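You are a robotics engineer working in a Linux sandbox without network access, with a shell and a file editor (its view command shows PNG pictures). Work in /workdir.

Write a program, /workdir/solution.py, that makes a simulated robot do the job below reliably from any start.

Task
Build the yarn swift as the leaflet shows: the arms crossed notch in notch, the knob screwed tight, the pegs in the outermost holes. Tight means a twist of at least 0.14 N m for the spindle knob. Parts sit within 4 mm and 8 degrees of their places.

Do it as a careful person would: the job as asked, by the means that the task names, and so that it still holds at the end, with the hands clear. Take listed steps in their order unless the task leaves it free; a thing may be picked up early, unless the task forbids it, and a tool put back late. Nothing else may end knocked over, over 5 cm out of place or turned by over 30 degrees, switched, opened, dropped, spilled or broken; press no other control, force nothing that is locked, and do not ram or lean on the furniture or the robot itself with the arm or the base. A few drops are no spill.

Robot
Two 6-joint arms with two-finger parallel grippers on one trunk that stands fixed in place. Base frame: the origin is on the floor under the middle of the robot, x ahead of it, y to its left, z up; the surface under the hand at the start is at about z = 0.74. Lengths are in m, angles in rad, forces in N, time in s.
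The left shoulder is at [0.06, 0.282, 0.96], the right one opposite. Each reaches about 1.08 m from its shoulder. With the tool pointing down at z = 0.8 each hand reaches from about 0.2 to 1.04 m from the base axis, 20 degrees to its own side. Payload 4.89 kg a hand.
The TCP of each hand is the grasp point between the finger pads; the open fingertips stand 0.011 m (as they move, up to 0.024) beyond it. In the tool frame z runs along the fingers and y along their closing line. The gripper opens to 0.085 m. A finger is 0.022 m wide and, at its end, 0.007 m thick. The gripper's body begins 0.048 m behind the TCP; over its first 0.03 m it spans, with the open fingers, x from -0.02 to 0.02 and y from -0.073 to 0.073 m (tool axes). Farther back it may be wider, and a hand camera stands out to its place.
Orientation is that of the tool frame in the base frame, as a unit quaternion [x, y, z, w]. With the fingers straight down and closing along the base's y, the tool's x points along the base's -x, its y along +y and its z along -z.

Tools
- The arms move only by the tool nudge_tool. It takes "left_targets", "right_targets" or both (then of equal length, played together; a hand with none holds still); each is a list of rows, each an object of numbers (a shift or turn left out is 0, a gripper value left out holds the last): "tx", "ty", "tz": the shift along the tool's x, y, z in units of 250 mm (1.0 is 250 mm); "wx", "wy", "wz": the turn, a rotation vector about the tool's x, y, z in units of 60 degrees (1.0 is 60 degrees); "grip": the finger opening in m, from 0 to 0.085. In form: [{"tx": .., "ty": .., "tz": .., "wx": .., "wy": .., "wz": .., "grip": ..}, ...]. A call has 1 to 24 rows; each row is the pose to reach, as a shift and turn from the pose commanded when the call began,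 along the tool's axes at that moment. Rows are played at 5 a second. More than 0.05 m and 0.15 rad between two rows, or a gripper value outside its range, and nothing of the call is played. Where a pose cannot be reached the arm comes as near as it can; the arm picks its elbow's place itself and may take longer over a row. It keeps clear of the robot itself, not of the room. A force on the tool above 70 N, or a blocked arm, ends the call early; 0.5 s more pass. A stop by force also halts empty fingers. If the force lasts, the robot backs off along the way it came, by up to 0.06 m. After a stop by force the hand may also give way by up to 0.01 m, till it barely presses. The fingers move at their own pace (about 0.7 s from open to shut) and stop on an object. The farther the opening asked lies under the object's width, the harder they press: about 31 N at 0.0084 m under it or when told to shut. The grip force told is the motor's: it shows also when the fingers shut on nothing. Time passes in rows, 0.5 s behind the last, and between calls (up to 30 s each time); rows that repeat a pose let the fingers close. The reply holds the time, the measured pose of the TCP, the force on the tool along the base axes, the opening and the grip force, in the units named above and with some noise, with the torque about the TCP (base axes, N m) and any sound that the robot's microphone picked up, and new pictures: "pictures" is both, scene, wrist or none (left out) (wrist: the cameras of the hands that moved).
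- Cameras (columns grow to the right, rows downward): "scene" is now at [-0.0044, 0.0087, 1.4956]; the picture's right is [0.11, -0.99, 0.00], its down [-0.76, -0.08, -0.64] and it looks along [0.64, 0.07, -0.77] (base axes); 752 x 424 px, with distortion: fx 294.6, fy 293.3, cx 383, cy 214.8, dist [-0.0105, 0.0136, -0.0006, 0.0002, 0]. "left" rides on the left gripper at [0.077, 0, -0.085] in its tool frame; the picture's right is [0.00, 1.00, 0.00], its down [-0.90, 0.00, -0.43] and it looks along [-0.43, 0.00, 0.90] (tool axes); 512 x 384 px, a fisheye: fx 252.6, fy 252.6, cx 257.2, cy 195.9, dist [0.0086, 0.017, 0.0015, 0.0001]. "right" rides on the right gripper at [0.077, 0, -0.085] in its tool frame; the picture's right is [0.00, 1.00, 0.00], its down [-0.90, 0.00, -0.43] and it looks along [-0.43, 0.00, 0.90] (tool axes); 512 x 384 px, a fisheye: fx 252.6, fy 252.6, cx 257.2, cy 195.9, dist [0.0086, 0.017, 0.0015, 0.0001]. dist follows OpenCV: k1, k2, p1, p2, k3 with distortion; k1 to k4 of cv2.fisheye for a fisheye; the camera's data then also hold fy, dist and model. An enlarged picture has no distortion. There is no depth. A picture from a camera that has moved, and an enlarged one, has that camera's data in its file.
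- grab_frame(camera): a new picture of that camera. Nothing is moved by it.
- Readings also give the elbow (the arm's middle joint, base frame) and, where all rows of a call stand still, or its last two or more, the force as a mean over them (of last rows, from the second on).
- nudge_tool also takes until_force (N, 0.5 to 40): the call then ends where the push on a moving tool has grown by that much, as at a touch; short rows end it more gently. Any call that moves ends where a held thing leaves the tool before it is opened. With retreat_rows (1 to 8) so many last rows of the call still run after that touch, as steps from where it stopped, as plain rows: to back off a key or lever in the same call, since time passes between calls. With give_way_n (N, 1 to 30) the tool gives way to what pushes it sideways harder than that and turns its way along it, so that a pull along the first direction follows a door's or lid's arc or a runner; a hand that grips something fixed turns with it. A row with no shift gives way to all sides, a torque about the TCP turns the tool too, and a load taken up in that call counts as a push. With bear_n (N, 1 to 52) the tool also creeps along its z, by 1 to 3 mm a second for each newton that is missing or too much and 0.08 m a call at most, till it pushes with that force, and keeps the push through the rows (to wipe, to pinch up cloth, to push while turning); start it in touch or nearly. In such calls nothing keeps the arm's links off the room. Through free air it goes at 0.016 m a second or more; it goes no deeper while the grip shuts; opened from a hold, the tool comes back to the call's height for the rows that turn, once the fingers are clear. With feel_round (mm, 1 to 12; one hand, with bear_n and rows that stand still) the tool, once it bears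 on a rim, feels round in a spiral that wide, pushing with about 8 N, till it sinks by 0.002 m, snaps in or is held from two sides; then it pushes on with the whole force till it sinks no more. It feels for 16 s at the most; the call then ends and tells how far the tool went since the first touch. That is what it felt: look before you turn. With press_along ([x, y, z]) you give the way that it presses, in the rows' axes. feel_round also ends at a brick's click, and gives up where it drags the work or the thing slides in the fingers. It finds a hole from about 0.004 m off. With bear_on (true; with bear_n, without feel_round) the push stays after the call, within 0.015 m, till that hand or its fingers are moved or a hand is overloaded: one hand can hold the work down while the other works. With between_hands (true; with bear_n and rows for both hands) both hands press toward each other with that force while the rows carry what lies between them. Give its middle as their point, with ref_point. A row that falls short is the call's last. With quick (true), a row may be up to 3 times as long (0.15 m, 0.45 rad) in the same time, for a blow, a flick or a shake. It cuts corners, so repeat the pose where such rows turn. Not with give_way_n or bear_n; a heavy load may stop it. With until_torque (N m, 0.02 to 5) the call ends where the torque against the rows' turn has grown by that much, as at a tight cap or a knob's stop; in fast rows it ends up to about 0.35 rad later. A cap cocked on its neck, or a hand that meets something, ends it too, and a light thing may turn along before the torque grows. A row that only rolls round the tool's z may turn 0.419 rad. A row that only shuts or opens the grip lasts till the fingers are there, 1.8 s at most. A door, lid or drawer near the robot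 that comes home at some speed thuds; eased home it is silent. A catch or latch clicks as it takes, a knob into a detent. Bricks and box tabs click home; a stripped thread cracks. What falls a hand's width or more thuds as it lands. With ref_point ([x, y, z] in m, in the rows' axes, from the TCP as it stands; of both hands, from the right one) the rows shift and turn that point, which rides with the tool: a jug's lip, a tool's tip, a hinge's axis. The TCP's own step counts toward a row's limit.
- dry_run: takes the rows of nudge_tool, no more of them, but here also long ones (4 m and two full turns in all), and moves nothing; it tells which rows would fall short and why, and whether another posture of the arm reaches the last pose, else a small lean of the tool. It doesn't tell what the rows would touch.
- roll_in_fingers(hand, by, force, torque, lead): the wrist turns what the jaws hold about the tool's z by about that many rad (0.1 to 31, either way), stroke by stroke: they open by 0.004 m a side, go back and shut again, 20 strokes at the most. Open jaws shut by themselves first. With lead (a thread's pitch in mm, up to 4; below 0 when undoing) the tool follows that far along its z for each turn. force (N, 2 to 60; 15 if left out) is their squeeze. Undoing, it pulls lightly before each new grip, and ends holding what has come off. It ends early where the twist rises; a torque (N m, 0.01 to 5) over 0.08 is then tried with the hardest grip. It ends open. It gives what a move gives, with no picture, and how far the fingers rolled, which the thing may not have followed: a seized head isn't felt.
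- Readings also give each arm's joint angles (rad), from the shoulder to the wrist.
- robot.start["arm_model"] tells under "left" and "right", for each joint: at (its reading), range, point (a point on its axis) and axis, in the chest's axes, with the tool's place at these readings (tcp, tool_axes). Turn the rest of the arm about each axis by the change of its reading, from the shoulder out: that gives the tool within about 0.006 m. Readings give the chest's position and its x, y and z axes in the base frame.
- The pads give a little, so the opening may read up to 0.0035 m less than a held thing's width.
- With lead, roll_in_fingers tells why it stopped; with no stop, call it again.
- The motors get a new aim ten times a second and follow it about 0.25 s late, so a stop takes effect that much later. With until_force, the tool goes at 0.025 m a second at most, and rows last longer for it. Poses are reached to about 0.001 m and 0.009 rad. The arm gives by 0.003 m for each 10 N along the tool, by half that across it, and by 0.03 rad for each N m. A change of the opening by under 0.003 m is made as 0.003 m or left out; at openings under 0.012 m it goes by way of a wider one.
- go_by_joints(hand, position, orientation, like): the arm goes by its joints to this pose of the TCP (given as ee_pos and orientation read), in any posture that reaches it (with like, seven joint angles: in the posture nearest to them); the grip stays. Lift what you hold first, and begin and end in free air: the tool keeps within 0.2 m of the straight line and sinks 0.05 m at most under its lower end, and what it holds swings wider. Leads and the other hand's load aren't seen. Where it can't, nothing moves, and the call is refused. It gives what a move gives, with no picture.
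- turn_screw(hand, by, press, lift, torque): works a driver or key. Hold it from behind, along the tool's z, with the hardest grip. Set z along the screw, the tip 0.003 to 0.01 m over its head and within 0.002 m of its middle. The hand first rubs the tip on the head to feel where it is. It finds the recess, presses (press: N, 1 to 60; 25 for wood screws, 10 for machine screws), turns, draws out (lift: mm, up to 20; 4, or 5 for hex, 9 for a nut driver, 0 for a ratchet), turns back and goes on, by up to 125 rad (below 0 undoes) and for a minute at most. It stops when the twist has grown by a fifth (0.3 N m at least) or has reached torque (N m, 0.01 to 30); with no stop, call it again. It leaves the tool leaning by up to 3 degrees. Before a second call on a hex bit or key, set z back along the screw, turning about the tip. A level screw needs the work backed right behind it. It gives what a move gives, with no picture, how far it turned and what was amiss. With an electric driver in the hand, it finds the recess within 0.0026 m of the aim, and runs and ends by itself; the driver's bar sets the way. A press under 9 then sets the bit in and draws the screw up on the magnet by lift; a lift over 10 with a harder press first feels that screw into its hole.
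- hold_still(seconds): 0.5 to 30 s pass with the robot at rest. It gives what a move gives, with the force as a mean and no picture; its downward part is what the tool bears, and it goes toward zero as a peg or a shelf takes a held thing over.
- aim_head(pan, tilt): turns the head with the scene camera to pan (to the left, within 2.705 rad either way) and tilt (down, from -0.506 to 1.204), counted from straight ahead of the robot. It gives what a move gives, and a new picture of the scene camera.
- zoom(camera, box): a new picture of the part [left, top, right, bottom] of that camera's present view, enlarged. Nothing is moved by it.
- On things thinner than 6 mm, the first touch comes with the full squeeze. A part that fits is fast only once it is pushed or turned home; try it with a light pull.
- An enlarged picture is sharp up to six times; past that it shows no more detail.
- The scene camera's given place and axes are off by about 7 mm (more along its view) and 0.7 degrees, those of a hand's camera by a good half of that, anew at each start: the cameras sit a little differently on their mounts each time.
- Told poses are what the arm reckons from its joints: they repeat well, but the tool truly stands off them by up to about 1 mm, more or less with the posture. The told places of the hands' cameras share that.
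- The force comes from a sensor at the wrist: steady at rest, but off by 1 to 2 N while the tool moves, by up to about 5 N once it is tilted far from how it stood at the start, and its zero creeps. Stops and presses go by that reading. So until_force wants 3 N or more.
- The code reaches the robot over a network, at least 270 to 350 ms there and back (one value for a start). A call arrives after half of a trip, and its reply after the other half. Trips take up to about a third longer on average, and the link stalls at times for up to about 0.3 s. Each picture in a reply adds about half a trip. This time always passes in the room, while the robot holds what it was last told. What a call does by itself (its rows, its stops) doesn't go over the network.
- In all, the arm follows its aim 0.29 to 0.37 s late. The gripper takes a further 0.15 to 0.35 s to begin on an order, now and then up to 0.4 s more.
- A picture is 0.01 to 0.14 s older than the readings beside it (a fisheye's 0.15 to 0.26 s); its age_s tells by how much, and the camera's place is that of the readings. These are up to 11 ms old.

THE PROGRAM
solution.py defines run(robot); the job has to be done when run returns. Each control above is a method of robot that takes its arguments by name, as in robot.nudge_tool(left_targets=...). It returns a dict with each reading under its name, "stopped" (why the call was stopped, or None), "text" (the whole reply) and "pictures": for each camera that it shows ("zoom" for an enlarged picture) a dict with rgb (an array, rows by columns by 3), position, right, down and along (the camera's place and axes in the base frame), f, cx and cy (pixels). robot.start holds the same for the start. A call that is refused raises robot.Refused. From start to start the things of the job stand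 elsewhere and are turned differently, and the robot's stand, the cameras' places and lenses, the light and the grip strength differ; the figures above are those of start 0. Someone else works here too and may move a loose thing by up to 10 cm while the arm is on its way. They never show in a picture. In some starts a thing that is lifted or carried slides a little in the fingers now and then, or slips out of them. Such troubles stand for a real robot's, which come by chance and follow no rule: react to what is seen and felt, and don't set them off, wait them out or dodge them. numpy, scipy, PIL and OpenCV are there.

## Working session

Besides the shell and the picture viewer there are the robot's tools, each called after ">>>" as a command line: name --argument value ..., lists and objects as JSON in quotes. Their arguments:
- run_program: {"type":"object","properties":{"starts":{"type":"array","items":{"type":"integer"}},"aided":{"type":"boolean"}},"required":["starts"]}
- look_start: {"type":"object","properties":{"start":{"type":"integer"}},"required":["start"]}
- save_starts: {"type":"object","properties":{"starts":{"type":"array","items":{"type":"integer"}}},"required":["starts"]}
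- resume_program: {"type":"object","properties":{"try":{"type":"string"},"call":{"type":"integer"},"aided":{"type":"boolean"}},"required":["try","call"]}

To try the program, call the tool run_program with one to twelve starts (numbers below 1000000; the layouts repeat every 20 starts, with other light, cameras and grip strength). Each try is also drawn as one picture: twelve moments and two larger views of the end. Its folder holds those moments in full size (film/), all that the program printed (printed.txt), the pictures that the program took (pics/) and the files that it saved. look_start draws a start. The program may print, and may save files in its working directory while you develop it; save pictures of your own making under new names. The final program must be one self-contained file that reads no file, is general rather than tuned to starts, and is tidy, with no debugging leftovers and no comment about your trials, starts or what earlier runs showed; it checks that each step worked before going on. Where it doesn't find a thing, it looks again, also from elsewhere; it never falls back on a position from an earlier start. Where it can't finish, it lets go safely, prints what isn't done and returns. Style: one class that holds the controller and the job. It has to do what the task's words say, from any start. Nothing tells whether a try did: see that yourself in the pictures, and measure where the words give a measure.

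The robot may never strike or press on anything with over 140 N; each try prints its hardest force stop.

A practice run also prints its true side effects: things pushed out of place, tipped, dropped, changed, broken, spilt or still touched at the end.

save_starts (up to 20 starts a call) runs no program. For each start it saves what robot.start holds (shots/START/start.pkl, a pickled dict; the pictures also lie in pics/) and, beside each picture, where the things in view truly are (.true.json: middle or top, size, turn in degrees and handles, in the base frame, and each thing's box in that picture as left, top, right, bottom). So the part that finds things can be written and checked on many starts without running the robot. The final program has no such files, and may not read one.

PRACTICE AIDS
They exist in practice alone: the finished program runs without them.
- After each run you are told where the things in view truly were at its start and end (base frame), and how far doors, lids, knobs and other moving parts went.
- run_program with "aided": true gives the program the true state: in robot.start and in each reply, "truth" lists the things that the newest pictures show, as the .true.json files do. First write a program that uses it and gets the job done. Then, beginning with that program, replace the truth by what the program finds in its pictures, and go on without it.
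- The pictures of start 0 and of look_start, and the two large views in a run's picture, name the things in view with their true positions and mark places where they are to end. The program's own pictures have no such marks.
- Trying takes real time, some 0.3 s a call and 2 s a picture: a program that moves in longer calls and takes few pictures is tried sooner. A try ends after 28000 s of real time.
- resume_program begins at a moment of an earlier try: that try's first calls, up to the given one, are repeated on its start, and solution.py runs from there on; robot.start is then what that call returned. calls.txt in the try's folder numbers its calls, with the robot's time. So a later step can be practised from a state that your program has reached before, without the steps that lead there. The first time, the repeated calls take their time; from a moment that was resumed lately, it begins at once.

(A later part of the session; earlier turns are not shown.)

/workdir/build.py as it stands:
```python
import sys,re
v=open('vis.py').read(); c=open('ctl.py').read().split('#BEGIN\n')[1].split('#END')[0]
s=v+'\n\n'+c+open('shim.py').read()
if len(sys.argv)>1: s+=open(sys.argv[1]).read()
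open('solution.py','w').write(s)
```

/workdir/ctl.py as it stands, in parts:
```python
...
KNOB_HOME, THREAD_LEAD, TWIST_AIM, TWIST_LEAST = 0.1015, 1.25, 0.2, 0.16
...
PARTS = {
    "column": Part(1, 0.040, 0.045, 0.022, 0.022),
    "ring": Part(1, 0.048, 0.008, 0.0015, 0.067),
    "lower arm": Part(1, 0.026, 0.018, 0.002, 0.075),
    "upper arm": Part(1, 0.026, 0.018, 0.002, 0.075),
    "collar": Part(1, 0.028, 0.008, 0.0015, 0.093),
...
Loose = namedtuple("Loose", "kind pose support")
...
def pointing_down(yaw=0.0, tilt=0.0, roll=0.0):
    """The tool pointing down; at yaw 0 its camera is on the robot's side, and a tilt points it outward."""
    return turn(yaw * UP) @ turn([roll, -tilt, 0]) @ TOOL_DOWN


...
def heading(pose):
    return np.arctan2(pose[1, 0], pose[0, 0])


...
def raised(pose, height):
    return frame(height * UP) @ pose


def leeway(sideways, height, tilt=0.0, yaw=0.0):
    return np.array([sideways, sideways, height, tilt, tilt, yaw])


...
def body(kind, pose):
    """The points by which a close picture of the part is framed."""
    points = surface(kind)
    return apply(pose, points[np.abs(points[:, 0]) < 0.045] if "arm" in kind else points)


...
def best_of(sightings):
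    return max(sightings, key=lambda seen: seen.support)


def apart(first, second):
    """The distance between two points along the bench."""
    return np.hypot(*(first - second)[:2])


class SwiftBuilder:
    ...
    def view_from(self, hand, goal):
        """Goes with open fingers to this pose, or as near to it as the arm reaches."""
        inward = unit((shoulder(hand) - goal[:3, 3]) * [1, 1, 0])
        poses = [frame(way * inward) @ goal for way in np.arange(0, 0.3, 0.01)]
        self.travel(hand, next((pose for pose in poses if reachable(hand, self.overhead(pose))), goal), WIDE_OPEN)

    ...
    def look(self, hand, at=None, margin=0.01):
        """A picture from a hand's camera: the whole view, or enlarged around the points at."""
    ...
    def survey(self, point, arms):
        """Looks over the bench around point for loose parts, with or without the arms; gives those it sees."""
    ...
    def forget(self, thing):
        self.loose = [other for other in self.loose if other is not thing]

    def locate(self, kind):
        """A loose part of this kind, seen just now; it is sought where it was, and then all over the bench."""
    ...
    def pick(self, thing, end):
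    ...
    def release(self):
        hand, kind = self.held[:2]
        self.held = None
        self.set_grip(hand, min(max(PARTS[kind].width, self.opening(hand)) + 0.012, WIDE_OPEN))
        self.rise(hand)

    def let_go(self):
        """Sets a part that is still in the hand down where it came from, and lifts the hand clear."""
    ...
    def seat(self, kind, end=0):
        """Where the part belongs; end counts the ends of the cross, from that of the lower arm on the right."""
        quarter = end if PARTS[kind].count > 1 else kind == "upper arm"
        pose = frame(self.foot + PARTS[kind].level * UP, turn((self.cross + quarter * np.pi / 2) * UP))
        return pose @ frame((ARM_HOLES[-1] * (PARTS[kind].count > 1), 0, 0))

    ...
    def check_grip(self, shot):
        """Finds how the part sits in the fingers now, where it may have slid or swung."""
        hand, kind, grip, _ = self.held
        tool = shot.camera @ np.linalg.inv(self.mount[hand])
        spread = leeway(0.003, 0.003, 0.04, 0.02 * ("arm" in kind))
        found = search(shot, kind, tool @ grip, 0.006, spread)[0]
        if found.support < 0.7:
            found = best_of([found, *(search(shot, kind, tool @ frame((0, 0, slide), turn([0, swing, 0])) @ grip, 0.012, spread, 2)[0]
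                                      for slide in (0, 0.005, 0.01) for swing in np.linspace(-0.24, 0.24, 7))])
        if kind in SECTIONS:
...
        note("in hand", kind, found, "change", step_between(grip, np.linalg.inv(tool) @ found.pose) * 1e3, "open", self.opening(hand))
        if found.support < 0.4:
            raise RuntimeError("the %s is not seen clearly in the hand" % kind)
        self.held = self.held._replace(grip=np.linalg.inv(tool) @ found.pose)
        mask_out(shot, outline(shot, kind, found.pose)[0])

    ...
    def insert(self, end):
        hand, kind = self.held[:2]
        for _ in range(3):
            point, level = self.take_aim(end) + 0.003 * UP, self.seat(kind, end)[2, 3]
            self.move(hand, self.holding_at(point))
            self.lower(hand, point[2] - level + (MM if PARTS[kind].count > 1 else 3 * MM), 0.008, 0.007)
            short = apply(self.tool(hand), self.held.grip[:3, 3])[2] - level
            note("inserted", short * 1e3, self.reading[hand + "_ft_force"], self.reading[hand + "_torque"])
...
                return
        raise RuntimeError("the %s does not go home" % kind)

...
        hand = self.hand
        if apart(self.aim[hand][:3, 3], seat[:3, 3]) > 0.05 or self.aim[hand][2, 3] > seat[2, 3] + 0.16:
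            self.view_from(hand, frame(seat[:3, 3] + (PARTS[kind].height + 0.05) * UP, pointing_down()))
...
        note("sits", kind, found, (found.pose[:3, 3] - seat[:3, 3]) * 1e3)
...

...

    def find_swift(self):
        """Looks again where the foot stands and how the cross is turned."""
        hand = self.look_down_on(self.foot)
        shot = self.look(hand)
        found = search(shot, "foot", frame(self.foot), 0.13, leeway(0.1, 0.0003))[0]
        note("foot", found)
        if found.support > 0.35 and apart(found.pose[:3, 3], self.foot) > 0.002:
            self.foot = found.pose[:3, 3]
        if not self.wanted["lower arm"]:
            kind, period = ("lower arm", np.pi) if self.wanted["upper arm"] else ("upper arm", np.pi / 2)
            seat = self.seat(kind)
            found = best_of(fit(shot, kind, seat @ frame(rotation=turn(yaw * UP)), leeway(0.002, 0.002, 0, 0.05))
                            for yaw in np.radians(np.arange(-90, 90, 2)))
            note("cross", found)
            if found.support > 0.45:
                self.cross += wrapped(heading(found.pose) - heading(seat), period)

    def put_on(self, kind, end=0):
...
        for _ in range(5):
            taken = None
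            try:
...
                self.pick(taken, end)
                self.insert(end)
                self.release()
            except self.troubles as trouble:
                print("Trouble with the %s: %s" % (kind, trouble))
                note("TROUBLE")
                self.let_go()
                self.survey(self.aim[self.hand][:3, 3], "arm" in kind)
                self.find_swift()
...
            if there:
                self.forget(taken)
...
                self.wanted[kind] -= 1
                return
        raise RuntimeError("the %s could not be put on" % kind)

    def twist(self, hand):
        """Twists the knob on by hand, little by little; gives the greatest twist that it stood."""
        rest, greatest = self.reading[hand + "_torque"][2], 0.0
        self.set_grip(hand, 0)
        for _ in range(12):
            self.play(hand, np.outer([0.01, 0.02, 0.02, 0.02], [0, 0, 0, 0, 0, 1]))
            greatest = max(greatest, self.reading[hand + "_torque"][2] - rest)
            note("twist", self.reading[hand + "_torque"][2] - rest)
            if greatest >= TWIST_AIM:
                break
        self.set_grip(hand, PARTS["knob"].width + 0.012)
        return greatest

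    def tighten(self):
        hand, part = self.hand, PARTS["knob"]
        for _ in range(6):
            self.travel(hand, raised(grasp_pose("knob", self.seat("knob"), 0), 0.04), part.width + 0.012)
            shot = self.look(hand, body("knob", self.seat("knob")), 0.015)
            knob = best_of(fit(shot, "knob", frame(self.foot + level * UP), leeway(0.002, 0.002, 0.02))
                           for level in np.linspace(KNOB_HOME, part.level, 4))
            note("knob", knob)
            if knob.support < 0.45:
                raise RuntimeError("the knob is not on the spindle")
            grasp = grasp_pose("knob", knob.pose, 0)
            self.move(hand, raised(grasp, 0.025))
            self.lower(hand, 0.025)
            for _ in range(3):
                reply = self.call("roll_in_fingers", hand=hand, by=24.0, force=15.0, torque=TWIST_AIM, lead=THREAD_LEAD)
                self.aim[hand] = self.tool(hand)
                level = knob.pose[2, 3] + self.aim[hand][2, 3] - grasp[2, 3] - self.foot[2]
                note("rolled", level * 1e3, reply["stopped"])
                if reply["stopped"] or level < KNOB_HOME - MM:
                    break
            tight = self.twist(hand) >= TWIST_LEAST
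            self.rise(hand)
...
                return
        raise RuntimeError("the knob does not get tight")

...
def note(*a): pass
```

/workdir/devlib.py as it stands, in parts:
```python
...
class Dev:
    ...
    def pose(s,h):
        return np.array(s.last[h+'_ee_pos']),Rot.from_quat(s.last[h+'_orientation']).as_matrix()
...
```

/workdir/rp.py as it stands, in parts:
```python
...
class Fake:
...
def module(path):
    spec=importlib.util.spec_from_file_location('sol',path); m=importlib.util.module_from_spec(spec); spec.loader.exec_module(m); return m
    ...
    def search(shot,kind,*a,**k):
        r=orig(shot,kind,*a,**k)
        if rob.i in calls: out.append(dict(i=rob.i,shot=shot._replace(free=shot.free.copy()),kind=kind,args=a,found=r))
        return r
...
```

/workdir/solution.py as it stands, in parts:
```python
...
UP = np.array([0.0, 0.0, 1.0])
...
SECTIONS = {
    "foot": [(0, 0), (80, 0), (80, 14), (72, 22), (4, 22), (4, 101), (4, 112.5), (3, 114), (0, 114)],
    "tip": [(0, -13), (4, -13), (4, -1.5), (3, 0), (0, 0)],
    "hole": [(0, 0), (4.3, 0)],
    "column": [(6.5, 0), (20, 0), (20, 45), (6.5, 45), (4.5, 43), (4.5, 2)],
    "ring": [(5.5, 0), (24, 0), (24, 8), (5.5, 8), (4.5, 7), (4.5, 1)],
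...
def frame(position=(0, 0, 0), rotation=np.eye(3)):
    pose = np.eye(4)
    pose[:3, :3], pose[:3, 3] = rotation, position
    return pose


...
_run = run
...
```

```bash
cd /workdir; python3 - <<'E'
s=open('ctl.py').read()
s=s.replace('''                                      for slide in (0, 0.005, 0.01) for swing in np.linspace(-0.24, 0.24, 7))])
''','''                                      for slide in (0, 0.005, 0.01) for swing in np.linspace(-0.24, 0.24, 7))])
        if kind in SECTIONS:
            upright = search(shot, kind, tool @ grip, 0.006, leeway(0.002, 0.002, 0.003))[0]
            note("  free", kind, found, "unswung", upright)
            found = upright if upright.support > found.support - 0.12 else found
''')
s=s.replace('''            if short < 0.0025:
                return
''','''            if short < (0.0025 if kind == "knob" or "arm" in kind else 0.01):
                return
''')
old=s[s.index('    def sits(self, kind, seat):'):s.index('    def find_swift(self):')]
new='''    def sight_on(self, kind, seat):
        """The part as a picture shows it in this place or a little above it; None if it isn't there."""
        hand = self.hand
        if apart(self.aim[hand][:3, 3], seat[:3, 3]) > 0.05 or self.aim[hand][2, 3] > seat[2, 3] + 0.16:
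            self.view_from(hand, frame(seat[:3, 3] + (PARTS[kind].height + 0.05) * UP, pointing_down()))
        shot = self.look(hand, body(kind, seat), 0.015)
        spread = leeway(0.001, 0.003, 0.02, 0.05) if "arm" in kind else leeway(0.002, 0.003, 0.02)
        found = best_of(search(shot, kind, raised(seat, rise), 0.004, spread)[0] for rise in (0, 0.005, 0.01))
        note("sits", kind, found, (found.pose[:3, 3] - seat[:3, 3]) * 1e3)
        return Loose(kind, *found) if found.support > 0.45 else None

    def sits(self, thing, seat):
        return thing is not None and abs(thing.pose[2, 3] - seat[2, 3]) < 0.003

'''
s=s.replace(old,new)
old=s[s.index('    def put_on(self, kind, end=0):'):s.index('    def twist(self, hand):')]
new='''    def put_on(self, kind, end=0):
        there = None
        for _ in range(5):
            taken = None
            try:
                taken = there or self.locate(kind)
                self.pick(taken, end)
                self.insert(end)
                self.release()
            except self.troubles as trouble:
                print("Trouble with the %s: %s" % (kind, trouble))
                note("TROUBLE")
                self.let_go()
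                self.survey(self.aim[self.hand][:3, 3], "arm" in kind)
                self.find_swift()
            there = self.sight_on(kind, self.seat(kind, end))
            if there:
                self.forget(taken)
            if self.sits(there, self.seat(kind, end)):
                self.cross = heading(there.pose) if kind == "lower arm" else self.cross
                self.wanted[kind] -= 1
                return
        raise RuntimeError("the %s could not be put on" % kind)

'''
s=s.replace(old,new)
s=s.replace('''            if tight and self.sits("knob", frame(self.foot + KNOB_HOME * UP)):''','''            home = frame(self.foot + KNOB_HOME * UP)
            if tight and self.sits(self.sight_on("knob", home), home):''')
open('ctl.py','w').write(s)
E
python3 build.py; cat > t9.py <<'E'
import rp,sys
m=rp.module('solution.py'); rob=rp.Fake(sys.argv[1])
try: m._run(rob)
except rp.End: print('end at',rob.i)
E
python3 t9.py runs/009_start15 | grep "sits\|free\|end at\|DIV" | cut -c1-200
```

```text
#0   free column <[578.01 -11.19 874.23] ax [ -2.63 -11.23] h 0.2 s 0.90> unswung <[577.97 -11.32 874.23] ax [-0.93 -4.58] h 0.2 s 0.85>
#0 sits column <[560.8  -12.   762.43] ax [-3.9  -1.57] h -90.0 s 0.83> [ 0.69 -0.08  0.47]
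#0   free ring <[581.34 -11.98 873.65] ax [-5.88 -1.54] h 0.1 s 0.92> unswung <[581.19 -11.96 873.84] ax [-0.94 -4.03] h 0.1 s 0.92>
#0 sits ring <[560.47 -11.53 807.23] ax [-4.07 -0.  ] h -90.0 s 0.73> [0.36 0.39 0.27]
#0 sits lower arm <[559.92 -11.65 814.95] ax [ 3.13 -0.17] h -89.7 s 0.72> [-0.19  0.27 -0.01]
#0 sits upper arm <[560.3  -12.11 814.12] ax [ 1.45 -2.66] h 0.1 s 0.76> [ 0.19 -0.19 -0.84]
#0   free collar <[574.8  -11.77 874.74] ax [-2.84  0.03] h 85.0 s 0.91> unswung <[574.77 -11.76 874.77] ax [-1.86 -1.81] h 85.0 s 0.91>
DIVERGED 147 nudge_tool zoom
end at 147
```

>>> run_program --starts '[9,17,3,5,10,16]'

```text
start 9: the program ran to its end; ended at 830 s after 332 calls; force stops 0; side effects: none; picture: runs/010_start9/film.png
truly, at the start (base frame, m): swift foot middle [0.76, -0.012, 0.797], turned -90.0 degrees; spindle column middle [0.625, 0.307, 0.767], turned -88.0 degrees; thrust ring middle [0.621, 0.407, 0.749], turned -88.0 degrees; nylon collar middle [0.645, -0.329, 0.749], turned 148.0 degrees; swift arm middle [0.561, -0.009, 0.762], turned -93.0 degrees; swift arm middle [0.611, -0.012, 0.762], turned -93.0 degrees; swift peg middle [0.712, 0.405, 0.791], turned -88.0 degrees; yarn roller middle [0.791, 0.408, 0.772], turned -88.0 degrees; swift peg middle [0.715, 0.316, 0.791], turned -88.0 degrees; yarn roller middle [0.795, 0.319, 0.772], turned -88.0 degrees; swift peg middle [0.7, -0.297, 0.791], turned -90.0 degrees; yarn roller middle [0.762, -0.433, 0.772], turned 76.0 degrees; swift peg middle [0.7, -0.387, 0.791], turned -90.0 degrees; yarn roller middle [0.805, -0.371, 0.772], turned 74.0 degrees; spindle knob middle [0.574, -0.328, 0.757], turned 68.0 degrees; swift arm tray middle [0.586,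 -0.01, 0.746], turned -93.0 degrees
truly, at the end (base frame, m): swift foot middle [0.76, -0.012, 0.797], turned -90.0 degrees; spindle column middle [0.76, -0.012, 0.784], turned -88.0 degrees; thrust ring middle [0.76, -0.013, 0.811], turned -84.0 degrees; nylon collar middle [0.76, -0.012, 0.837], turned 155.0 degrees; swift arm middle [0.76, -0.012, 0.824], turned -89.0 degrees; swift arm middle [0.76, -0.012, 0.824], turned 1.0 degrees; swift peg middle [0.758, 0.153, 0.861], turned -87.0 degrees; yarn roller middle [0.758, 0.153, 0.866], turned -88.0 degrees; swift peg middle [0.595, -0.013, 0.861], turned -69.0 degrees; yarn roller middle [0.594, -0.013, 0.866], turned -88.0 degrees; swift peg middle [0.924, -0.01, 0.861], turned -66.0 degrees; yarn roller middle [0.924, -0.01, 0.866], turned 69.0 degrees; swift peg middle [0.762, -0.177, 0.861], turned -90.0 degrees; yarn roller middle [0.762, -0.178, 0.866], turned 68.0 degrees; spindle knob middle [0.76, -0.012, 0.854], turned 69.0 degrees; spindle parts tray middle [0.713, 0.36, 0.751], turned -88.0 degrees
 s 0.89> unswung <[608.87 -13.08 924.05] ax [0.97 3.28] h 0.0 s 0.90>
#280 in hand roller <[608.87 -13.08 924.05] ax [0.97 3.28] h 0.0 s 0.90> change [-0.14 -0.2   0.37 -1.98 -0.27 -0.  ] open 0.0316
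#280 target peg <[594.47 -13.74 816.2 ] ax [-2.    1.31] h -179.5 s 0.76> [-0.28  0.12 -0.01]
#282 inserted -1.3646769041325557 [0.8, 1.0, 0.5] [-0.14, 0.16, 0.0]
#285 sits roller <[594.02 -13.45 838.68] ax [-1.52  1.89] h -179.5 s 0.83> [-0.56  0.29  0.47]
#288 room roller 14.999999999999998 0.5 11.738200612200878
#291 pick roller <[ 806.8  -368.76  745.37] ax [-0.  0.] h -0.0 s 0.05> [1.71 2.02 0.72]
Trouble with the roller: the roller is not where it was
#291 TROUBLE
#295   checked roller 0.68 <[ 770.15 -308.49  744.34] ax [-0.  0.] h -0.0 s 0.79>
#297 foot <[ 700.64 -110.63  739.21] ax [-0.  0.] h -0.0 s 0.23>
#297 cross <[758.92 -12.74 814.96] ax [ 0. -0.] h 0.5 s 0.63>
#299 sits roller <[924.81 -14.8  841.75] ax [-0.07 -3.01] h 0.5 s 0.15> [ 0.25 -3.96  3.53]
#301 room roller 0.0 0.5 12.00000000000001
#304 pick roller <[ 761.1  -433.    744.65] ax [-0.  0.] h -0.0 s 0.91> [-0.78 -0.16 -0.13]
#307 gripped 0.0295 [-0.4, 0.9, -2.0] [-0.12  0.1   0.29 -0.49 -3.05 -1.94]
#310   free roller <[939.68 -10.42 923.79] ax [-11.36   1.24] h -0.0 s 0.91> unswung <[939.61 -10.4  923.68] ax [0.72 1.26] h -0.0 s 0.83>
#310 in hand roller <[939.61 -10.4  923.68] ax [0.72 1.26] h -0.0 s 0.83> change [ 0.06 -0.03 -0.46 -0.05 -0.16 -0.  ] open 0.0295
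#310 target peg <[922.96 -10.39 816.2 ] ax [4.72 1.8 ] h 0.5 s 0.64> [-1.18  0.61 -0.01]
#312 inserted -0.932344866117929 [-0.4, 0.7, -0.6] [-0.06, -0.13, -0.05]
#315 sits roller <[923.09  -9.84 838.08] ax [1.97 1.67] h 0.6 s 0.81> [-1.47  0.54 -0.13]
#317 room roller 0.0 0.0 12.00000000000001
#320 pick roller <[ 770.22 -308.49  744.62] ax [-0.  0.] h -0.0 s 0.89> [0.07 0.01 0.28]
#323 gripped 0.0295 [-0.3, -0.9, 0.8] [-0.38  0.39 -0.3  -2.    4.   -2.  ]
#326   free roller <[ 777.31 -177.37  923.84] ax [-2.64  8.12] h -0.1 s 0.86> unswung <[ 777.26 -177.24  923.93] ax [-3.33  3.17] h -0.1 s 0.83>
#326 in hand roller <[ 777.26 -177.24  923.93] ax [-3.33  3.17] h -0.1 s 0.83> change [-0.16  0.16  0.11 -1.26 -0.01  0.  ] open 0.0293
#326 target peg <[ 761.53 -177.61  816.21] ax [-3.32  1.67] h -89.4 s 0.59> [-0.16 -0.26 -0.  ]
#328 inserted -0.4891928094854503 [-0.3, -0.7, 1.3] [0.06, -0.03, 0.01]
#331 sits roller <[ 761.36 -177.83  838.99] ax [-0.63  0.84] h -89.3 s 0.84> [-0.17 -0.63  0.78]
The swift is built.
real 1456 cpu 62

start 17: the program ran to its end; ended at 855 s after 340 calls; force stops 0; side effects: none; picture: runs/010_start17/film.png
truly, at the start (base frame, m): swift foot middle [0.71, -0.012, 0.797], turned -90.0 degrees; spindle column middle [0.594, 0.297, 0.767], turned -84.0 degrees; thrust ring middle [0.583, 0.396, 0.749], turned -84.0 degrees; nylon collar middle [0.557, -0.335, 0.749], turned 85.0 degrees; swift arm middle [0.51, -0.012, 0.762], turned -90.0 degrees; swift arm middle [0.56, -0.012, 0.762], turned -90.0 degrees; swift peg middle [0.673, 0.401, 0.791], turned -84.0 degrees; yarn roller middle [0.753, 0.41, 0.772], turned -84.0 degrees; swift peg middle [0.683, 0.312, 0.791], turned -84.0 degrees; yarn roller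 middle [0.763, 0.321, 0.772], turned -84.0 degrees; swift peg middle [0.651, -0.326, 0.791], turned -91.0 degrees; yarn roller middle [0.741, -0.351, 0.772], turned 36.0 degrees; swift peg middle [0.649, -0.416, 0.791], turned -91.0 degrees; yarn roller middle [0.64, -0.273, 0.772], turned -129.0 degrees; spindle knob middle [0.713, -0.426, 0.757], turned 80.0 degrees; swift arm tray middle [0.535, -0.012, 0.746], turned -90.0 degrees
truly, at the end (base frame, m): swift foot middle [0.71, -0.012, 0.797], turned -90.0 degrees; spindle column middle [0.71, -0.012, 0.784], turned -84.0 degrees; thrust ring middle [0.71, -0.012, 0.811], turned -84.0 degrees; nylon collar middle [0.71, -0.012, 0.837], turned 85.0 degrees; swift arm middle [0.71, -0.012, 0.824], turned -89.0 degrees; swift arm middle [0.709, -0.012, 0.824], turned 0.0 degrees; swift peg middle [0.708, 0.153, 0.861], turned -83.0 degrees; yarn roller middle [0.707, 0.153, 0.866], turned -83.0 degrees; swift peg middle [0.544, -0.013, 0.861], turned -72.0 degrees; yarn roller middle [0.544, -0.013, 0.866], turned -83.0 degrees; swift peg middle [0.874, -0.011, 0.861], turned -93.0 degrees; yarn roller middle [0.711, -0.177, 0.866], turned 35.0 degrees; swift peg middle [0.711, -0.177, 0.861], turned -114.0 degrees; yarn roller middle [0.873, -0.011, 0.866], turned -129.0 degrees; spindle knob middle [0.71, -0.012, 0.854], turned 69.0 degrees; spindle parts tray middle [0.678, 0.356, 0.751], turned -84.0 degrees
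34 152.14 816.65] ax [-4.04  3.51] h 90.1 s 0.61> [-1.66  0.   -0.01]
#287 inserted -0.7566568095198623 [0.5, -1.5, 2.0] [0.24, 0.03, -0.02]
#290 sits roller <[707.15 152.28 838.96] ax [-1.42 -0.12] h 90.6 s 0.85> [-1.18 -0.16  0.3 ]
#292 room roller 0.0 0.0 12.00000000000001
#295 pick roller <[762.85 320.2  744.69] ax [-0.  0.] h 0.0 s 0.91> [-0.19 -0.04  0.15]
#298 gripped 0.0317 [0.1, -1.3, 2.9] [ 0.26 -0.18 -0.27  0.    6.    2.  ]
#301   free roller <[560.1  -13.5  926.42] ax [3.86 1.43] h 0.1 s 0.90> unswung <[560.08 -13.57 926.31] ax [6.49 4.  ] h 0.1 s 0.87>
#301 in hand roller <[560.08 -13.57 926.31] ax [6.49 4.  ] h 0.1 s 0.87> change [-0.16  0.    0.22  0.72 -0.55  0.  ] open 0.0317
#301 target peg <[544.24 -12.99 816.65] ax [-3.29 -0.46] h -179.4 s 0.66> [-1.04  1.17 -0.01]
#303 inserted -0.34849174376849756 [0.2, -1.1, 1.5] [0.18, 0.03, -0.03]
#306 sits roller <[543.88 -13.32 839.19] ax [-2.45  0.22] h -179.8 s 0.82> [-1.1  -0.32  0.53]
#309 room roller 0.0 0.30000000000000004 12.00000000000001
#312 pick roller <[ 639.7  -273.59  744.55] ax [-0. -0.] h 0.0 s 0.91> [-0.6  -0.7  -0.33]
#315 gripped 0.0317 [-0.8, -0.8, 3.4] [-0.56 -0.21 -0.64  3.06 -1.04 -6.53]
#318   free roller <[889.67 -11.03 924.59] ax [ 0.65 -6.76] h 0.1 s 0.94> unswung <[889.66 -11.12 924.59] ax [ 1.08 -2.54] h 0.1 s 0.92>
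#318 in hand roller <[889.66 -11.12 924.59] ax [ 1.08 -2.54] h 0.1 s 0.92> change [ 0.04 -0.01  0.34  1.19 -0.12  0.  ] open 0.0317
#318 target peg <[874.14 -12.16 816.63] ax [-1.    1.36] h 0.2 s 0.80> [-0.93  0.07 -0.02]
#320 inserted -0.7638067362197853 [0.3, -0.7, 0.5] [0.1, 0.01, 0.05]
#323 sits roller <[873.63 -11.41 838.72] ax [1.16 0.02] h 0.1 s 0.84> [-1.36  0.75  0.06]
#325 room roller 0.0 0.0 12.00000000000001
#328 pick roller <[ 741.05 -351.33  745.09] ax [-0.  0.] h -0.0 s 0.94> [-0.15 -0.06  0.41]
#331 gripped 0.0312 [-0.1, -0.8, 0.6] [-0.25 -0.47 -0.12 -6.    4.   -6.  ]
#334   free roller <[ 724.85 -177.4   924.27] ax [ 1.84 -4.13] h 0.0 s 0.92> unswung <[ 724.84 -177.48  924.33] ax [ 0.86 -0.45] h 0.0 s 0.90>
#334 in hand roller <[ 724.84 -177.48  924.33] ax [ 0.86 -0.45] h 0.0 s 0.90> change [-0.07 -0.17 -0.16  1.88  0.28  0.  ] open 0.0312
#334 target peg <[ 711.05 -178.1   816.65] ax [-1.63  2.43] h -89.9 s 0.69> [ 0.53 -0.33 -0.  ]
#336 inserted -0.5280822100571791 [-0.1, -0.4, 1.0] [0.06, -0.04, 0.03]
#339 sits roller <[ 711.25 -177.76  838.81] ax [-0.15  0.52] h -89.6 s 0.85> [ 0.2  -0.21  0.15]
The swift is built.
real 1512 cpu 65

start 3: the program ran to its end; ended at 929 s after 357 calls; force stops 0; side effects: none; picture: runs/010_start3/film.png
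truly, at the start (base frame, m): 
truly, at the end (base frame, m): swift foot middle [0.71, 0.088, 0.797], turned -90.0 degrees; spindle column middle [0.709, 0.088, 0.784], turned -88.0 degrees; thrust ring middle [0.709, 0.088, 0.811], turned -88.0 degrees; nylon collar middle [0.71, 0.088, 0.837], turned -37.0 degrees; swift arm middle [0.709, 0.088, 0.824], turned -92.0 degrees; swift arm middle [0.709, 0.088, 0.824], turned -2.0 degrees; swift peg middle [0.618, 0.487, 0.76], turned -97.0 degrees; yarn roller middle [0.743, 0.493, 0.772], turned -86.0 degrees; swift peg middle [0.898, 0.081, 0.841], turned -92.0 degrees; yarn roller middle [0.748, 0.403, 0.772], turned -86.0 degrees; swift peg middle [0.545, 0.094, 0.861], turned -92.0 degrees; yarn roller middle [0.528, -0.352, 0.772], turned 69.0 degrees; swift peg middle [0.704, -0.078, 0.861], turned -91.0 degrees; yarn roller middle [0.689, -0.261, 0.772], turned 143.0 degrees; spindle knob middle [0.71, 0.088, 0.854], turned -142.0 degrees; spindle parts tray middle [0.666, 0.443, 0.751], turned -86.0 degrees
8> [-0.86 -0.7   0.45]
#279 gripped 0.012 [-0.2, -0.3, 0.6] [ 0.16 -0.04  0.32  3.98  1.66 -0.4 ]
#283   free peg <[884.32  85.66 854.65] ax [-2.14 11.15] h -0.1 s 0.59> unswung <[884.47  85.91 854.44] ax [-0.85  3.6 ] h -0.1 s 0.55>
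#283 in hand peg <[884.47  85.91 854.44] ax [-0.85  3.6 ] h -0.1 s 0.55> change [ 0.15 -0.19  0.67 -0.29  0.08  0.  ] open 0.012
#283 target arm end <[873.34  85.71 832.88] ax [ 0. -0.] h -0.6 s 0.63> [-0.87 -0.55  0.01]
#285 inserted 11.868556630174165 [-1.6, -0.6, 2.3] [0.07, 0.02, 0.04]
#289   free peg <[883.08  85.38 850.63] ax [69.95  9.83] h -0.1 s 0.67> unswung <[882.68  85.44 853.88] ax [-0.4   3.47] h -0.1 s 0.55>
#289 in hand peg <[882.68  85.44 853.88] ax [-0.4   3.47] h -0.1 s 0.55> change [-1.57 -0.09  1.14  0.05  0.23  0.  ] open 0.012
#289 target arm end <[873.77  85.17 832.88] ax [-0. -0.] h -0.7 s 0.63> [-0.43 -0.53  0.01]
#291 inserted 23.21525619034692 [0.3, -0.4, 3.3] [0.04, -0.11, 0.05]
#295   free peg <[888.66  85.   852.19] ax [-58.84  11.86] h 0.0 s 0.66> unswung <[883.67  84.96 851.86] ax [-0.35  3.48] h -0.0 s 0.42>
#295 in hand peg <[888.66  85.   852.19] ax [-58.84  11.86] h 0.0 s 0.66> change [  4.49  -0.26  -0.2   -8.57 -58.59   0.71] open 0.012
#295 target arm end <[873.3   83.58 832.88] ax [-0. -0.] h -1.0 s 0.62> [-0.89 -1.57  0.01]
#297 inserted 21.959079846260554 [1.2, 0.1, 4.2] [0.01, -0.05, 0.04]
Trouble with the peg: the peg does not go home
#297 TROUBLE
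#306   checked peg 0.49 <[615.91 491.59 744.78] ax [0. 0.] h 0.0 s 0.23>
#307   checked peg 0.47 <[627.74 492.96 744.85] ax [-0.  0.] h -0.0 s 0.20>
#309 foot <[708.59  87.84 739.85] ax [ 0. -0.] h -0.0 s 0.40>
#309 cross <[708.61  87.41 815.34] ax [-0. -0.] h -2.2 s 0.71>
#311 sits peg <[873.78  82.33 821.89] ax [  0.33 -18.02] h -2.2 s 0.28> [-0.33 -0.11  5.02]
#314   checked peg 0.43 <[627.7  493.43 744.54] ax [-0.  0.] h -0.0 s 0.18>
#329   checked peg 0.44 <[590.81 146.6  745.71] ax [ 0. -0.] h 0.0 s 0.20>
#330   checked peg 0.42 <[590.81 155.26 744.74] ax [ 0. -0.] h -0.0 s 0.21>
#337   checked peg 0.44 <[560.98  86.19 745.46] ax [ 0. -0.] h 0.0 s 0.28>
#338   checked peg 0.42 <[573.74  98.84 743.35] ax [-0.  0.] h 0.0 s 0.34>
#344   checked peg 0.51 <[704.49 -51.27 743.43] ax [-0. -0.] h 0.0 s 0.43>
#353   checked peg 0.49 <[ 440.19 -403.01  744.87] ax [ 0. -0.] h -0.0 s 0.31>
#354   checked peg 0.46 <[ 526.77 -373.48  744.65] ax [ 0. -0.] h -0.0 s 0.21>
Stopped: no loose peg is to be seen. Not done: pegs, rollers.
real 1626 cpu 89

start 5: the program ran to its end; ended at 836 s after 330 calls; force stops 0; side effects: none; picture: runs/010_start5/film.png
truly, at the start (base frame, m): swift foot middle [0.61, -0.062, 0.797], turned -90.0 degrees; spindle column middle [0.48, 0.246, 0.767], turned -87.0 degrees; thrust ring middle [0.476, 0.346, 0.749], turned -87.0 degrees; nylon collar middle [0.426, -0.386, 0.749], turned -31.0 degrees; swift arm middle [0.421, -0.058, 0.762], turned -90.0 degrees; swift arm middle [0.471, -0.058, 0.762], turned -90.0 degrees; swift peg middle [0.566, 0.345, 0.791], turned -87.0 degrees; yarn roller middle [0.646, 0.349, 0.772], turned -87.0 degrees; swift peg middle [0.57, 0.255, 0.791], turned -87.0 degrees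; yarn roller middle [0.65, 0.259, 0.772], turned -87.0 degrees; swift peg middle [0.55, -0.347, 0.791], turned -90.0 degrees; yarn roller middle [0.679, -0.397, 0.772], turned -14.0 degrees; swift peg middle [0.55, -0.437, 0.791], turned -90.0 degrees; yarn roller middle [0.6, -0.382, 0.772], turned 164.0 degrees; spindle knob middle [0.667, -0.468, 0.757], turned -159.0 degrees; swift peg tray middle [0.55, -0.392, 0.751], turned -90.0 degrees
truly, at the end (base frame, m): swift foot middle [0.61, -0.062, 0.797], turned -90.0 degrees; spindle column middle [0.611, -0.062, 0.784], turned -87.0 degrees; thrust ring middle [0.611, -0.062, 0.811], turned -87.0 degrees; nylon collar middle [0.61, -0.062, 0.837], turned -29.0 degrees; swift arm middle [0.61, -0.062, 0.824], turned -90.0 degrees; swift arm middle [0.61, -0.062, 0.824], turned 1.0 degrees; swift peg middle [0.61, 0.103, 0.861], turned -87.0 degrees; yarn roller middle [0.61, 0.102, 0.866], turned -87.0 degrees; swift peg middle [0.445, -0.064, 0.861], turned -87.0 degrees; yarn roller middle [0.446, -0.064, 0.866], turned -87.0 degrees; swift peg middle [0.774, -0.061, 0.861], turned -90.0 degrees; yarn roller middle [0.61, -0.228, 0.866], turned -21.0 degrees; swift peg middle [0.61, -0.227, 0.861], turned -90.0 degrees; yarn roller middle [0.774, -0.061, 0.866], turned 158.0 degrees; spindle knob middle [0.61, -0.062, 0.854], turned -107.0 degrees; spindle parts tray middle [0.568, 0.3, 0.751], turned -87.0 degrees
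peg <[609.06 103.06 816.92] ax [-2.81  1.45] h 90.2 s 0.72> [-0.08 -0.63 -0.02]
#277 inserted -0.942481488979352 [1.0, 0.3, 0.3] [-0.05, 0.11, 0.04]
#280 sits roller <[609.51 102.88 839.3 ] ax [-0.77  2.21] h 90.1 s 0.82> [ 0.45 -0.93  0.37]
#282 room roller 0.0 0.0 12.00000000000001
#285 pick roller <[649.55 260.09 745.05] ax [-0.  0.] h -0.0 s 0.90> [ 0.68  0.17 -0.38]
#288 gripped 0.0316 [0.7, -0.3, 0.6] [ 0.08  0.27 -0.18  0.   -4.   -4.  ]
#291   free roller <[461.13 -62.58 925.34] ax [0.31 7.94] h -0.0 s 0.90> unswung <[461.15 -62.41 925.26] ax [1.22 2.89] h -0.0 s 0.90>
#291 in hand roller <[461.15 -62.41 925.26] ax [1.22 2.89] h -0.0 s 0.90> change [ 0.09  0.15  0.41 -2.08 -0.23 -0.  ] open 0.0316
#291 target peg <[444.4  -62.8  816.91] ax [-2.   1.6] h -179.9 s 0.75> [-0.21 -1.09 -0.02]
#293 inserted -1.0688399511736835 [0.4, 0.4, 0.1] [-0.09, 0.04, 0.04]
#296 sits roller <[445.18 -63.21 839.63] ax [-1.24  1.93] h -179.4 s 0.78> [ 0.74 -0.41  0.7 ]
#299 room roller 0.0 0.0 12.00000000000001
#302 pick roller <[ 599.62 -381.3   745.29] ax [-0.  0.] h -0.0 s 0.92> [-0.15 -0.22  0.09]
#305 gripped 0.0293 [0.1, 0.6, 1.2] [-0.48  0.2  -0.73  2.    4.   -2.  ]
#308   free roller <[788.4  -58.96 924.2 ] ax [5.18 2.39] h -0.0 s 0.88> unswung <[788.5  -58.87 924.31] ax [ 1.1  -0.14] h -0.0 s 0.84>
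#308 in hand roller <[788.5  -58.87 924.31] ax [ 1.1  -0.14] h -0.0 s 0.84> change [-1.13  0.26  0.02 -0.93  1.1  -0.  ] open 0.0293
#308 target peg <[774.19 -59.81 816.93] ax [-2.48  1.16] h 0.6 s 0.67> [-0.45 -0.14 -0.  ]
#310 inserted -0.6215345974127651 [0.5, 0.2, 0.5] [-0.02, 0.06, 0.0]
#313 sits roller <[773.49 -59.69 839.43] ax [0.08 0.22] h 0.5 s 0.77> [-0.94  0.12  0.5 ]
#315 room roller 0.0 0.0 12.00000000000001
#318 pick roller <[ 678.96 -395.74  745.37] ax [-0.  0.] h -0.0 s 0.91> [-0.26  0.3   0.59]
#321 gripped 0.0295 [0.4, 0.1, 0.8] [-0.44 -0.06  0.15  0.    2.   -2.  ]
#324   free roller <[ 625.64 -225.82  924.79] ax [-13.12  -6.21] h -0.1 s 0.89> unswung <[ 625.69 -225.94  924.25] ax [-0.41 -1.14] h -0.1 s 0.77>
#324 in hand roller <[ 625.64 -225.82  924.79] ax [-13.12  -6.21] h -0.1 s 0.89> change [ -0.43   0.4   -0.08   5.91 -13.04   0.  ] open 0.0295
#324 target peg <[ 609.88 -226.7   816.92] ax [-3.26  1.34] h -89.5 s 0.64> [-1.22 -0.41 -0.01]
#326 inserted -0.831777895420438 [-0.2, 0.2, 0.8] [-0.04, -0.05, 0.01]
#329 sits roller <[ 609.39 -227.03  839.32] ax [0.15 1.13] h -89.8 s 0.84> [-0.48 -0.85  0.39]
The swift is built.
real 1456 cpu 64

start 10: the program ran to its end; ended at 798 s after 324 calls; force stops 0; side effects: none; picture: runs/010_start10/film.png
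truly, at the start (base frame, m): swift foot middle [0.66, 0.038, 0.797], turned -90.0 degrees; spindle column middle [0.528, 0.357, 0.767], turned -96.0 degrees; thrust ring middle [0.539, 0.457, 0.749], turned -96.0 degrees; nylon collar middle [0.474, -0.335, 0.749], turned 169.0 degrees; swift arm middle [0.46, 0.038, 0.762], turned -90.0 degrees; swift arm middle [0.51, 0.038, 0.762], turned -90.0 degrees; swift peg middle [0.628, 0.442, 0.791], turned -96.0 degrees; yarn roller middle [0.707, 0.433, 0.772], turned -96.0 degrees; swift peg middle [0.618, 0.353, 0.791], turned -96.0 degrees; yarn roller middle [0.698, 0.344, 0.772], turned -96.0 degrees; swift peg middle [0.599, -0.292, 0.791], turned -88.0 degrees; yarn roller middle [0.549, -0.279, 0.772], turned -1.0 degrees; swift peg middle [0.603, -0.382, 0.791], turned -88.0 degrees; yarn roller middle [0.717, -0.358, 0.772], turned -106.0 degrees; spindle knob middle [0.549, -0.359, 0.757], turned -26.0 degrees; spindle parts tray middle [0.623, 0.397, 0.751], turned -96.0 degrees
truly, at the end (base frame, m): swift foot middle [0.66, 0.038, 0.797], turned -90.0 degrees; spindle column middle [0.66, 0.038, 0.784], turned -96.0 degrees; thrust ring middle [0.66, 0.038, 0.811], turned -96.0 degrees; nylon collar middle [0.66, 0.038, 0.837], turned 162.0 degrees; swift arm middle [0.66, 0.038, 0.824], turned -90.0 degrees; swift arm middle [0.66, 0.038, 0.824], turned 0.0 degrees; swift peg middle [0.66, 0.202, 0.861], turned -97.0 degrees; yarn roller middle [0.66, 0.202, 0.866], turned -96.0 degrees; swift peg middle [0.824, 0.038, 0.861], turned -97.0 degrees; yarn roller middle [0.825, 0.038, 0.866], turned -96.0 degrees; swift peg middle [0.495, 0.039, 0.861], turned -85.0 degrees; yarn roller middle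 [0.495, 0.039, 0.866], turned -1.0 degrees; swift peg middle [0.66, -0.127, 0.861], turned -87.0 degrees; yarn roller middle [0.66, -0.127, 0.866], turned -106.0 degrees; spindle knob middle [0.66, 0.038, 0.854], turned -24.0 degrees; swift peg tray middle [0.601, -0.337, 0.751], turned -88.0 degrees

#269 target peg <[660.06 202.2  816.48] ax [-1.31  1.54] h 90.0 s 0.61> [ 0.14 -0.47 -0.  ]
#271 inserted -0.7112002017840569 [0.4, 0.6, 0.2] [-0.08, 0.08, 0.01]
#274 sits roller <[659.71 201.58 838.98] ax [-0.4   0.82] h 89.9 s 0.82> [-0.35 -1.23  0.5 ]
#276 room roller 0.0 0.0 12.00000000000001
#279 pick roller <[697.56 343.77 744.44] ax [0. 0.] h -0.0 s 0.92> [-0.01  0.12  0.08]
#282 gripped 0.0315 [0.2, 0.8, 0.1] [ 0.29 -0.3   0.02  0.   -2.    4.  ]
#285   free roller <[840.06  38.17 924.76] ax [ 0.75 -4.86] h 0.0 s 0.91> unswung <[840.06  38.04 924.74] ax [ 1.19 -0.75] h 0.0 s 0.90>
#285 in hand roller <[840.06  38.04 924.74] ax [ 1.19 -0.75] h 0.0 s 0.90> change [-0.13 -0.13  0.5   2.32 -0.05  0.  ] open 0.0315
#285 target peg <[823.86  38.31 816.47] ax [-1.78  0.22] h -0.1 s 0.73> [-1.12  0.76 -0.01]
#287 inserted -0.43562350517156734 [1.4, 0.6, 0.9] [-0.08, 0.2, 0.02]
#290 sits roller <[824.31  38.61 838.53] ax [0.96 1.09] h 0.2 s 0.85> [-0.52  0.29  0.05]
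#293 room roller 0.0 0.0 12.00000000000001
#296 pick roller <[ 548.33 -278.66  744.78] ax [-0.  0.] h -0.0 s 0.90> [-0.17 -0.19 -0.31]
#299 gripped 0.0315 [0.0, -0.7, 0.7] [ 0.23  0.16 -0.04  2.    0.    2.  ]
#302   free roller <[511.44  37.5  924.69] ax [-1.59  1.9 ] h 0.0 s 0.87> unswung <[511.39  37.52 924.64] ax [0.44 1.04] h 0.0 s 0.88>
#302 in hand roller <[511.39  37.52 924.64] ax [0.44 1.04] h 0.0 s 0.88> change [-0.09  0.02  0.16 -0.43 -0.37 -0.  ] open 0.0315
#302 target peg <[494.79  38.   816.47] ax [-1.37  4.18] h -179.8 s 0.64> [-0.16  1.07 -0.01]
#304 inserted -1.638651904824373 [0.6, 0.1, 1.2] [-0.04, 0.09, -0.04]
#307 sits roller <[494.98  38.38 839.08] ax [-1.06  2.31] h 179.9 s 0.80> [0.15 0.38 0.61]
#309 room roller 0.0 0.0 12.00000000000001
#312 pick roller <[ 717.06 -358.48  744.21] ax [0. 0.] h -0.0 s 0.90> [-0.23  0.35 -0.24]
#315 gripped 0.0304 [-0.2, -1.0, 0.1] [ 0.16 -0.52 -0.4   2.    0.    2.  ]
#318   free roller <[ 675.99 -126.9   924.73] ax [  0.32 -10.2 ] h 0.0 s 0.91> unswung <[ 675.95 -127.13  924.75] ax [ 0.81 -1.21] h 0.0 s 0.78>
#318 in hand roller <[ 675.99 -126.9   924.73] ax [  0.32 -10.2 ] h 0.0 s 0.91> change [ 0.19 -0.09  0.62 10.67 -0.71  0.01] open 0.0304
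#318 target peg <[ 659.79 -127.51  816.47] ax [-4.    2.64] h -90.1 s 0.57> [-0.2  -0.09 -0.01]
#320 inserted -1.2493288961804572 [0.5, 0.1, 1.1] [-0.08, 0.07, -0.05]
#323 sits roller <[ 660.05 -127.06  838.78] ax [-0.39  2.08] h -90.0 s 0.84> [0.26 0.13 0.3 ]
The swift is built.
real 1369 cpu 57

start 16: the program ran to its end; ended at 407 s after 200 calls; force stops 0; side effects: none; picture: runs/010_start16/film.png
truly, at the start (base frame, m): 
truly, at the end (base frame, m): swift foot middle [0.642, 0.037, 0.797], turned -91.0 degrees; spindle column middle [0.642, 0.037, 0.784], turned -98.0 degrees; thrust ring middle [0.642, 0.038, 0.811], turned -113.0 degrees; nylon collar middle [0.539, -0.391, 0.749], turned -152.0 degrees; swift arm middle [0.477, 0.031, 0.766], turned -90.0 degrees; swift arm middle [0.507, 0.033, 0.762], turned -92.0 degrees; swift peg middle [0.623, 0.436, 0.791], turned -98.0 degrees; yarn roller middle [0.702, 0.425, 0.772], turned -98.0 degrees; swift peg middle [0.61, 0.347, 0.791], turned -98.0 degrees; yarn roller middle [0.689, 0.336, 0.772], turned -98.0 degrees; swift peg middle [0.6, -0.247, 0.791], turned -90.0 degrees; yarn roller middle [0.525, -0.23, 0.772], turned -84.0 degrees; swift peg middle [0.6, -0.337, 0.791], turned -90.0 degrees; yarn roller middle [0.488, -0.254, 0.772], turned 162.0 degrees; spindle knob middle [0.519, -0.295, 0.757], turned -74.0 degrees; spindle parts tray middle [0.616, 0.391, 0.751], turned -98.0 degrees
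6] [-0.61 -0.11 -0.18  6.   -2.   -2.  ]
#83 TEXT nudge_tool stopped in row 6 (left hand): the held thing left the tool; the commanded pose is now the measured one
#83 resync [ 0.1  -0.15  1.21  2.    0.   -2.  ] [535.21 452.97 889.37]
Trouble with the ring: stopped in row 6 (left hand): the held thing left the tool; the commanded pose is now the measured one
#83 TROUBLE
#88 foot <[641.96  36.21 740.24] ax [ 0. -0.] h -0.0 s 0.76>
#91 sits ring <[645.34  35.95 810.64] ax [ 0.99 -0.24] h -90.0 s 0.08> [ 2.61 -1.1   3.37]
#95   checked peg 0.44 <[513.98 476.47 745.75] ax [0. 0.] h 0.0 s 0.19>
#95 room ring 0.0 0.0 12.00000000000001
#98 pick ring <[534.86 453.2  745.26] ax [-0. -0.] h -0.0 s 0.89> [-0.42  0.03 -0.01]
#101 gripped 0.0467 [-0.1, 0.6, 0.2] [-0.25 -0.03 -0.04  4.    2.   -2.  ]
#104   free ring <[666.63  36.87 873.98] ax [-7.35 14.01] h -0.1 s 0.90> unswung <[666.36  36.97 874.2 ] ax [2.49 0.85] h -0.1 s 0.86>
#104 in hand ring <[666.36  36.97 874.2 ] ax [2.49 0.85] h -0.1 s 0.86> change [ 3.16  0.09 -0.45 -0.2  -0.07 -0.  ] open 0.0445
#104 target tip <[642.62  36.86 854.27] ax [-0.  0.] h 0.0 s 0.76> [-0.11 -0.19 -0.  ]
#106 inserted 0.5215702731686811 [-0.3, 0.3, 0.8] [-0.02, -0.03, 0.0]
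#109 sits ring <[643.04  37.49 807.85] ax [-1.73  0.65] h -90.0 s 0.76> [0.31 0.45 0.58]
#112   checked collar 0.52 <[513.91  32.33 746.29] ax [-0.  0.] h -0.0 s 0.32>
#116 pick lower arm <[457.93  35.11 753.17] ax [0. 0.] h -92.2 s 0.81> [-0.03 -0.3   1.12]
#119 gripped 0.0259 [0.2, 0.4, 0.3] [ 0.02 -0.4   0.28  4.27  1.33 -1.09]
#120 TEXT nudge_tool stopped in row 5 (left hand): the held thing left the tool; the commanded pose is now the measured one
#120 resync [ 0.2  -0.41  0.14 -0.   -0.   -1.09] [456.11   0.27 891.97]
Trouble with the lower arm: stopped in row 5 (left hand): the held thing left the tool; the commanded pose is now the measured one
#120 TROUBLE
#124   checked collar 0.51 <[514.95  34.98 745.25] ax [0. 0.] h -0.0 s 0.36>
#127 foot <[642.34  36.37 740.24] ax [ 0. -0.] h -0.0 s 0.75>
#130 sits lower arm <[642.28  37.17 822.39] ax [-0.98  3.32] h -88.9 s 0.06> [-0.45  0.12  7.11]
#134   checked collar 0.54 <[514.43  32.31 746.47] ax [-0.  0.] h -0.0 s 0.31>
#138   checked collar 0.55 <[514.49  32.55 745.72] ax [-0.  0.] h 0.0 s 0.37>
#140 arm upper arm <[508.97  32.45 751.57] ax [ 0. -0.] h -91.6 s 0.83>
Stopped: no loose lower arm is to be seen. Not done: lower arm, upper arm, collar, knob, tightening the knob, pegs, rollers.
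real 615 cpu 86
```

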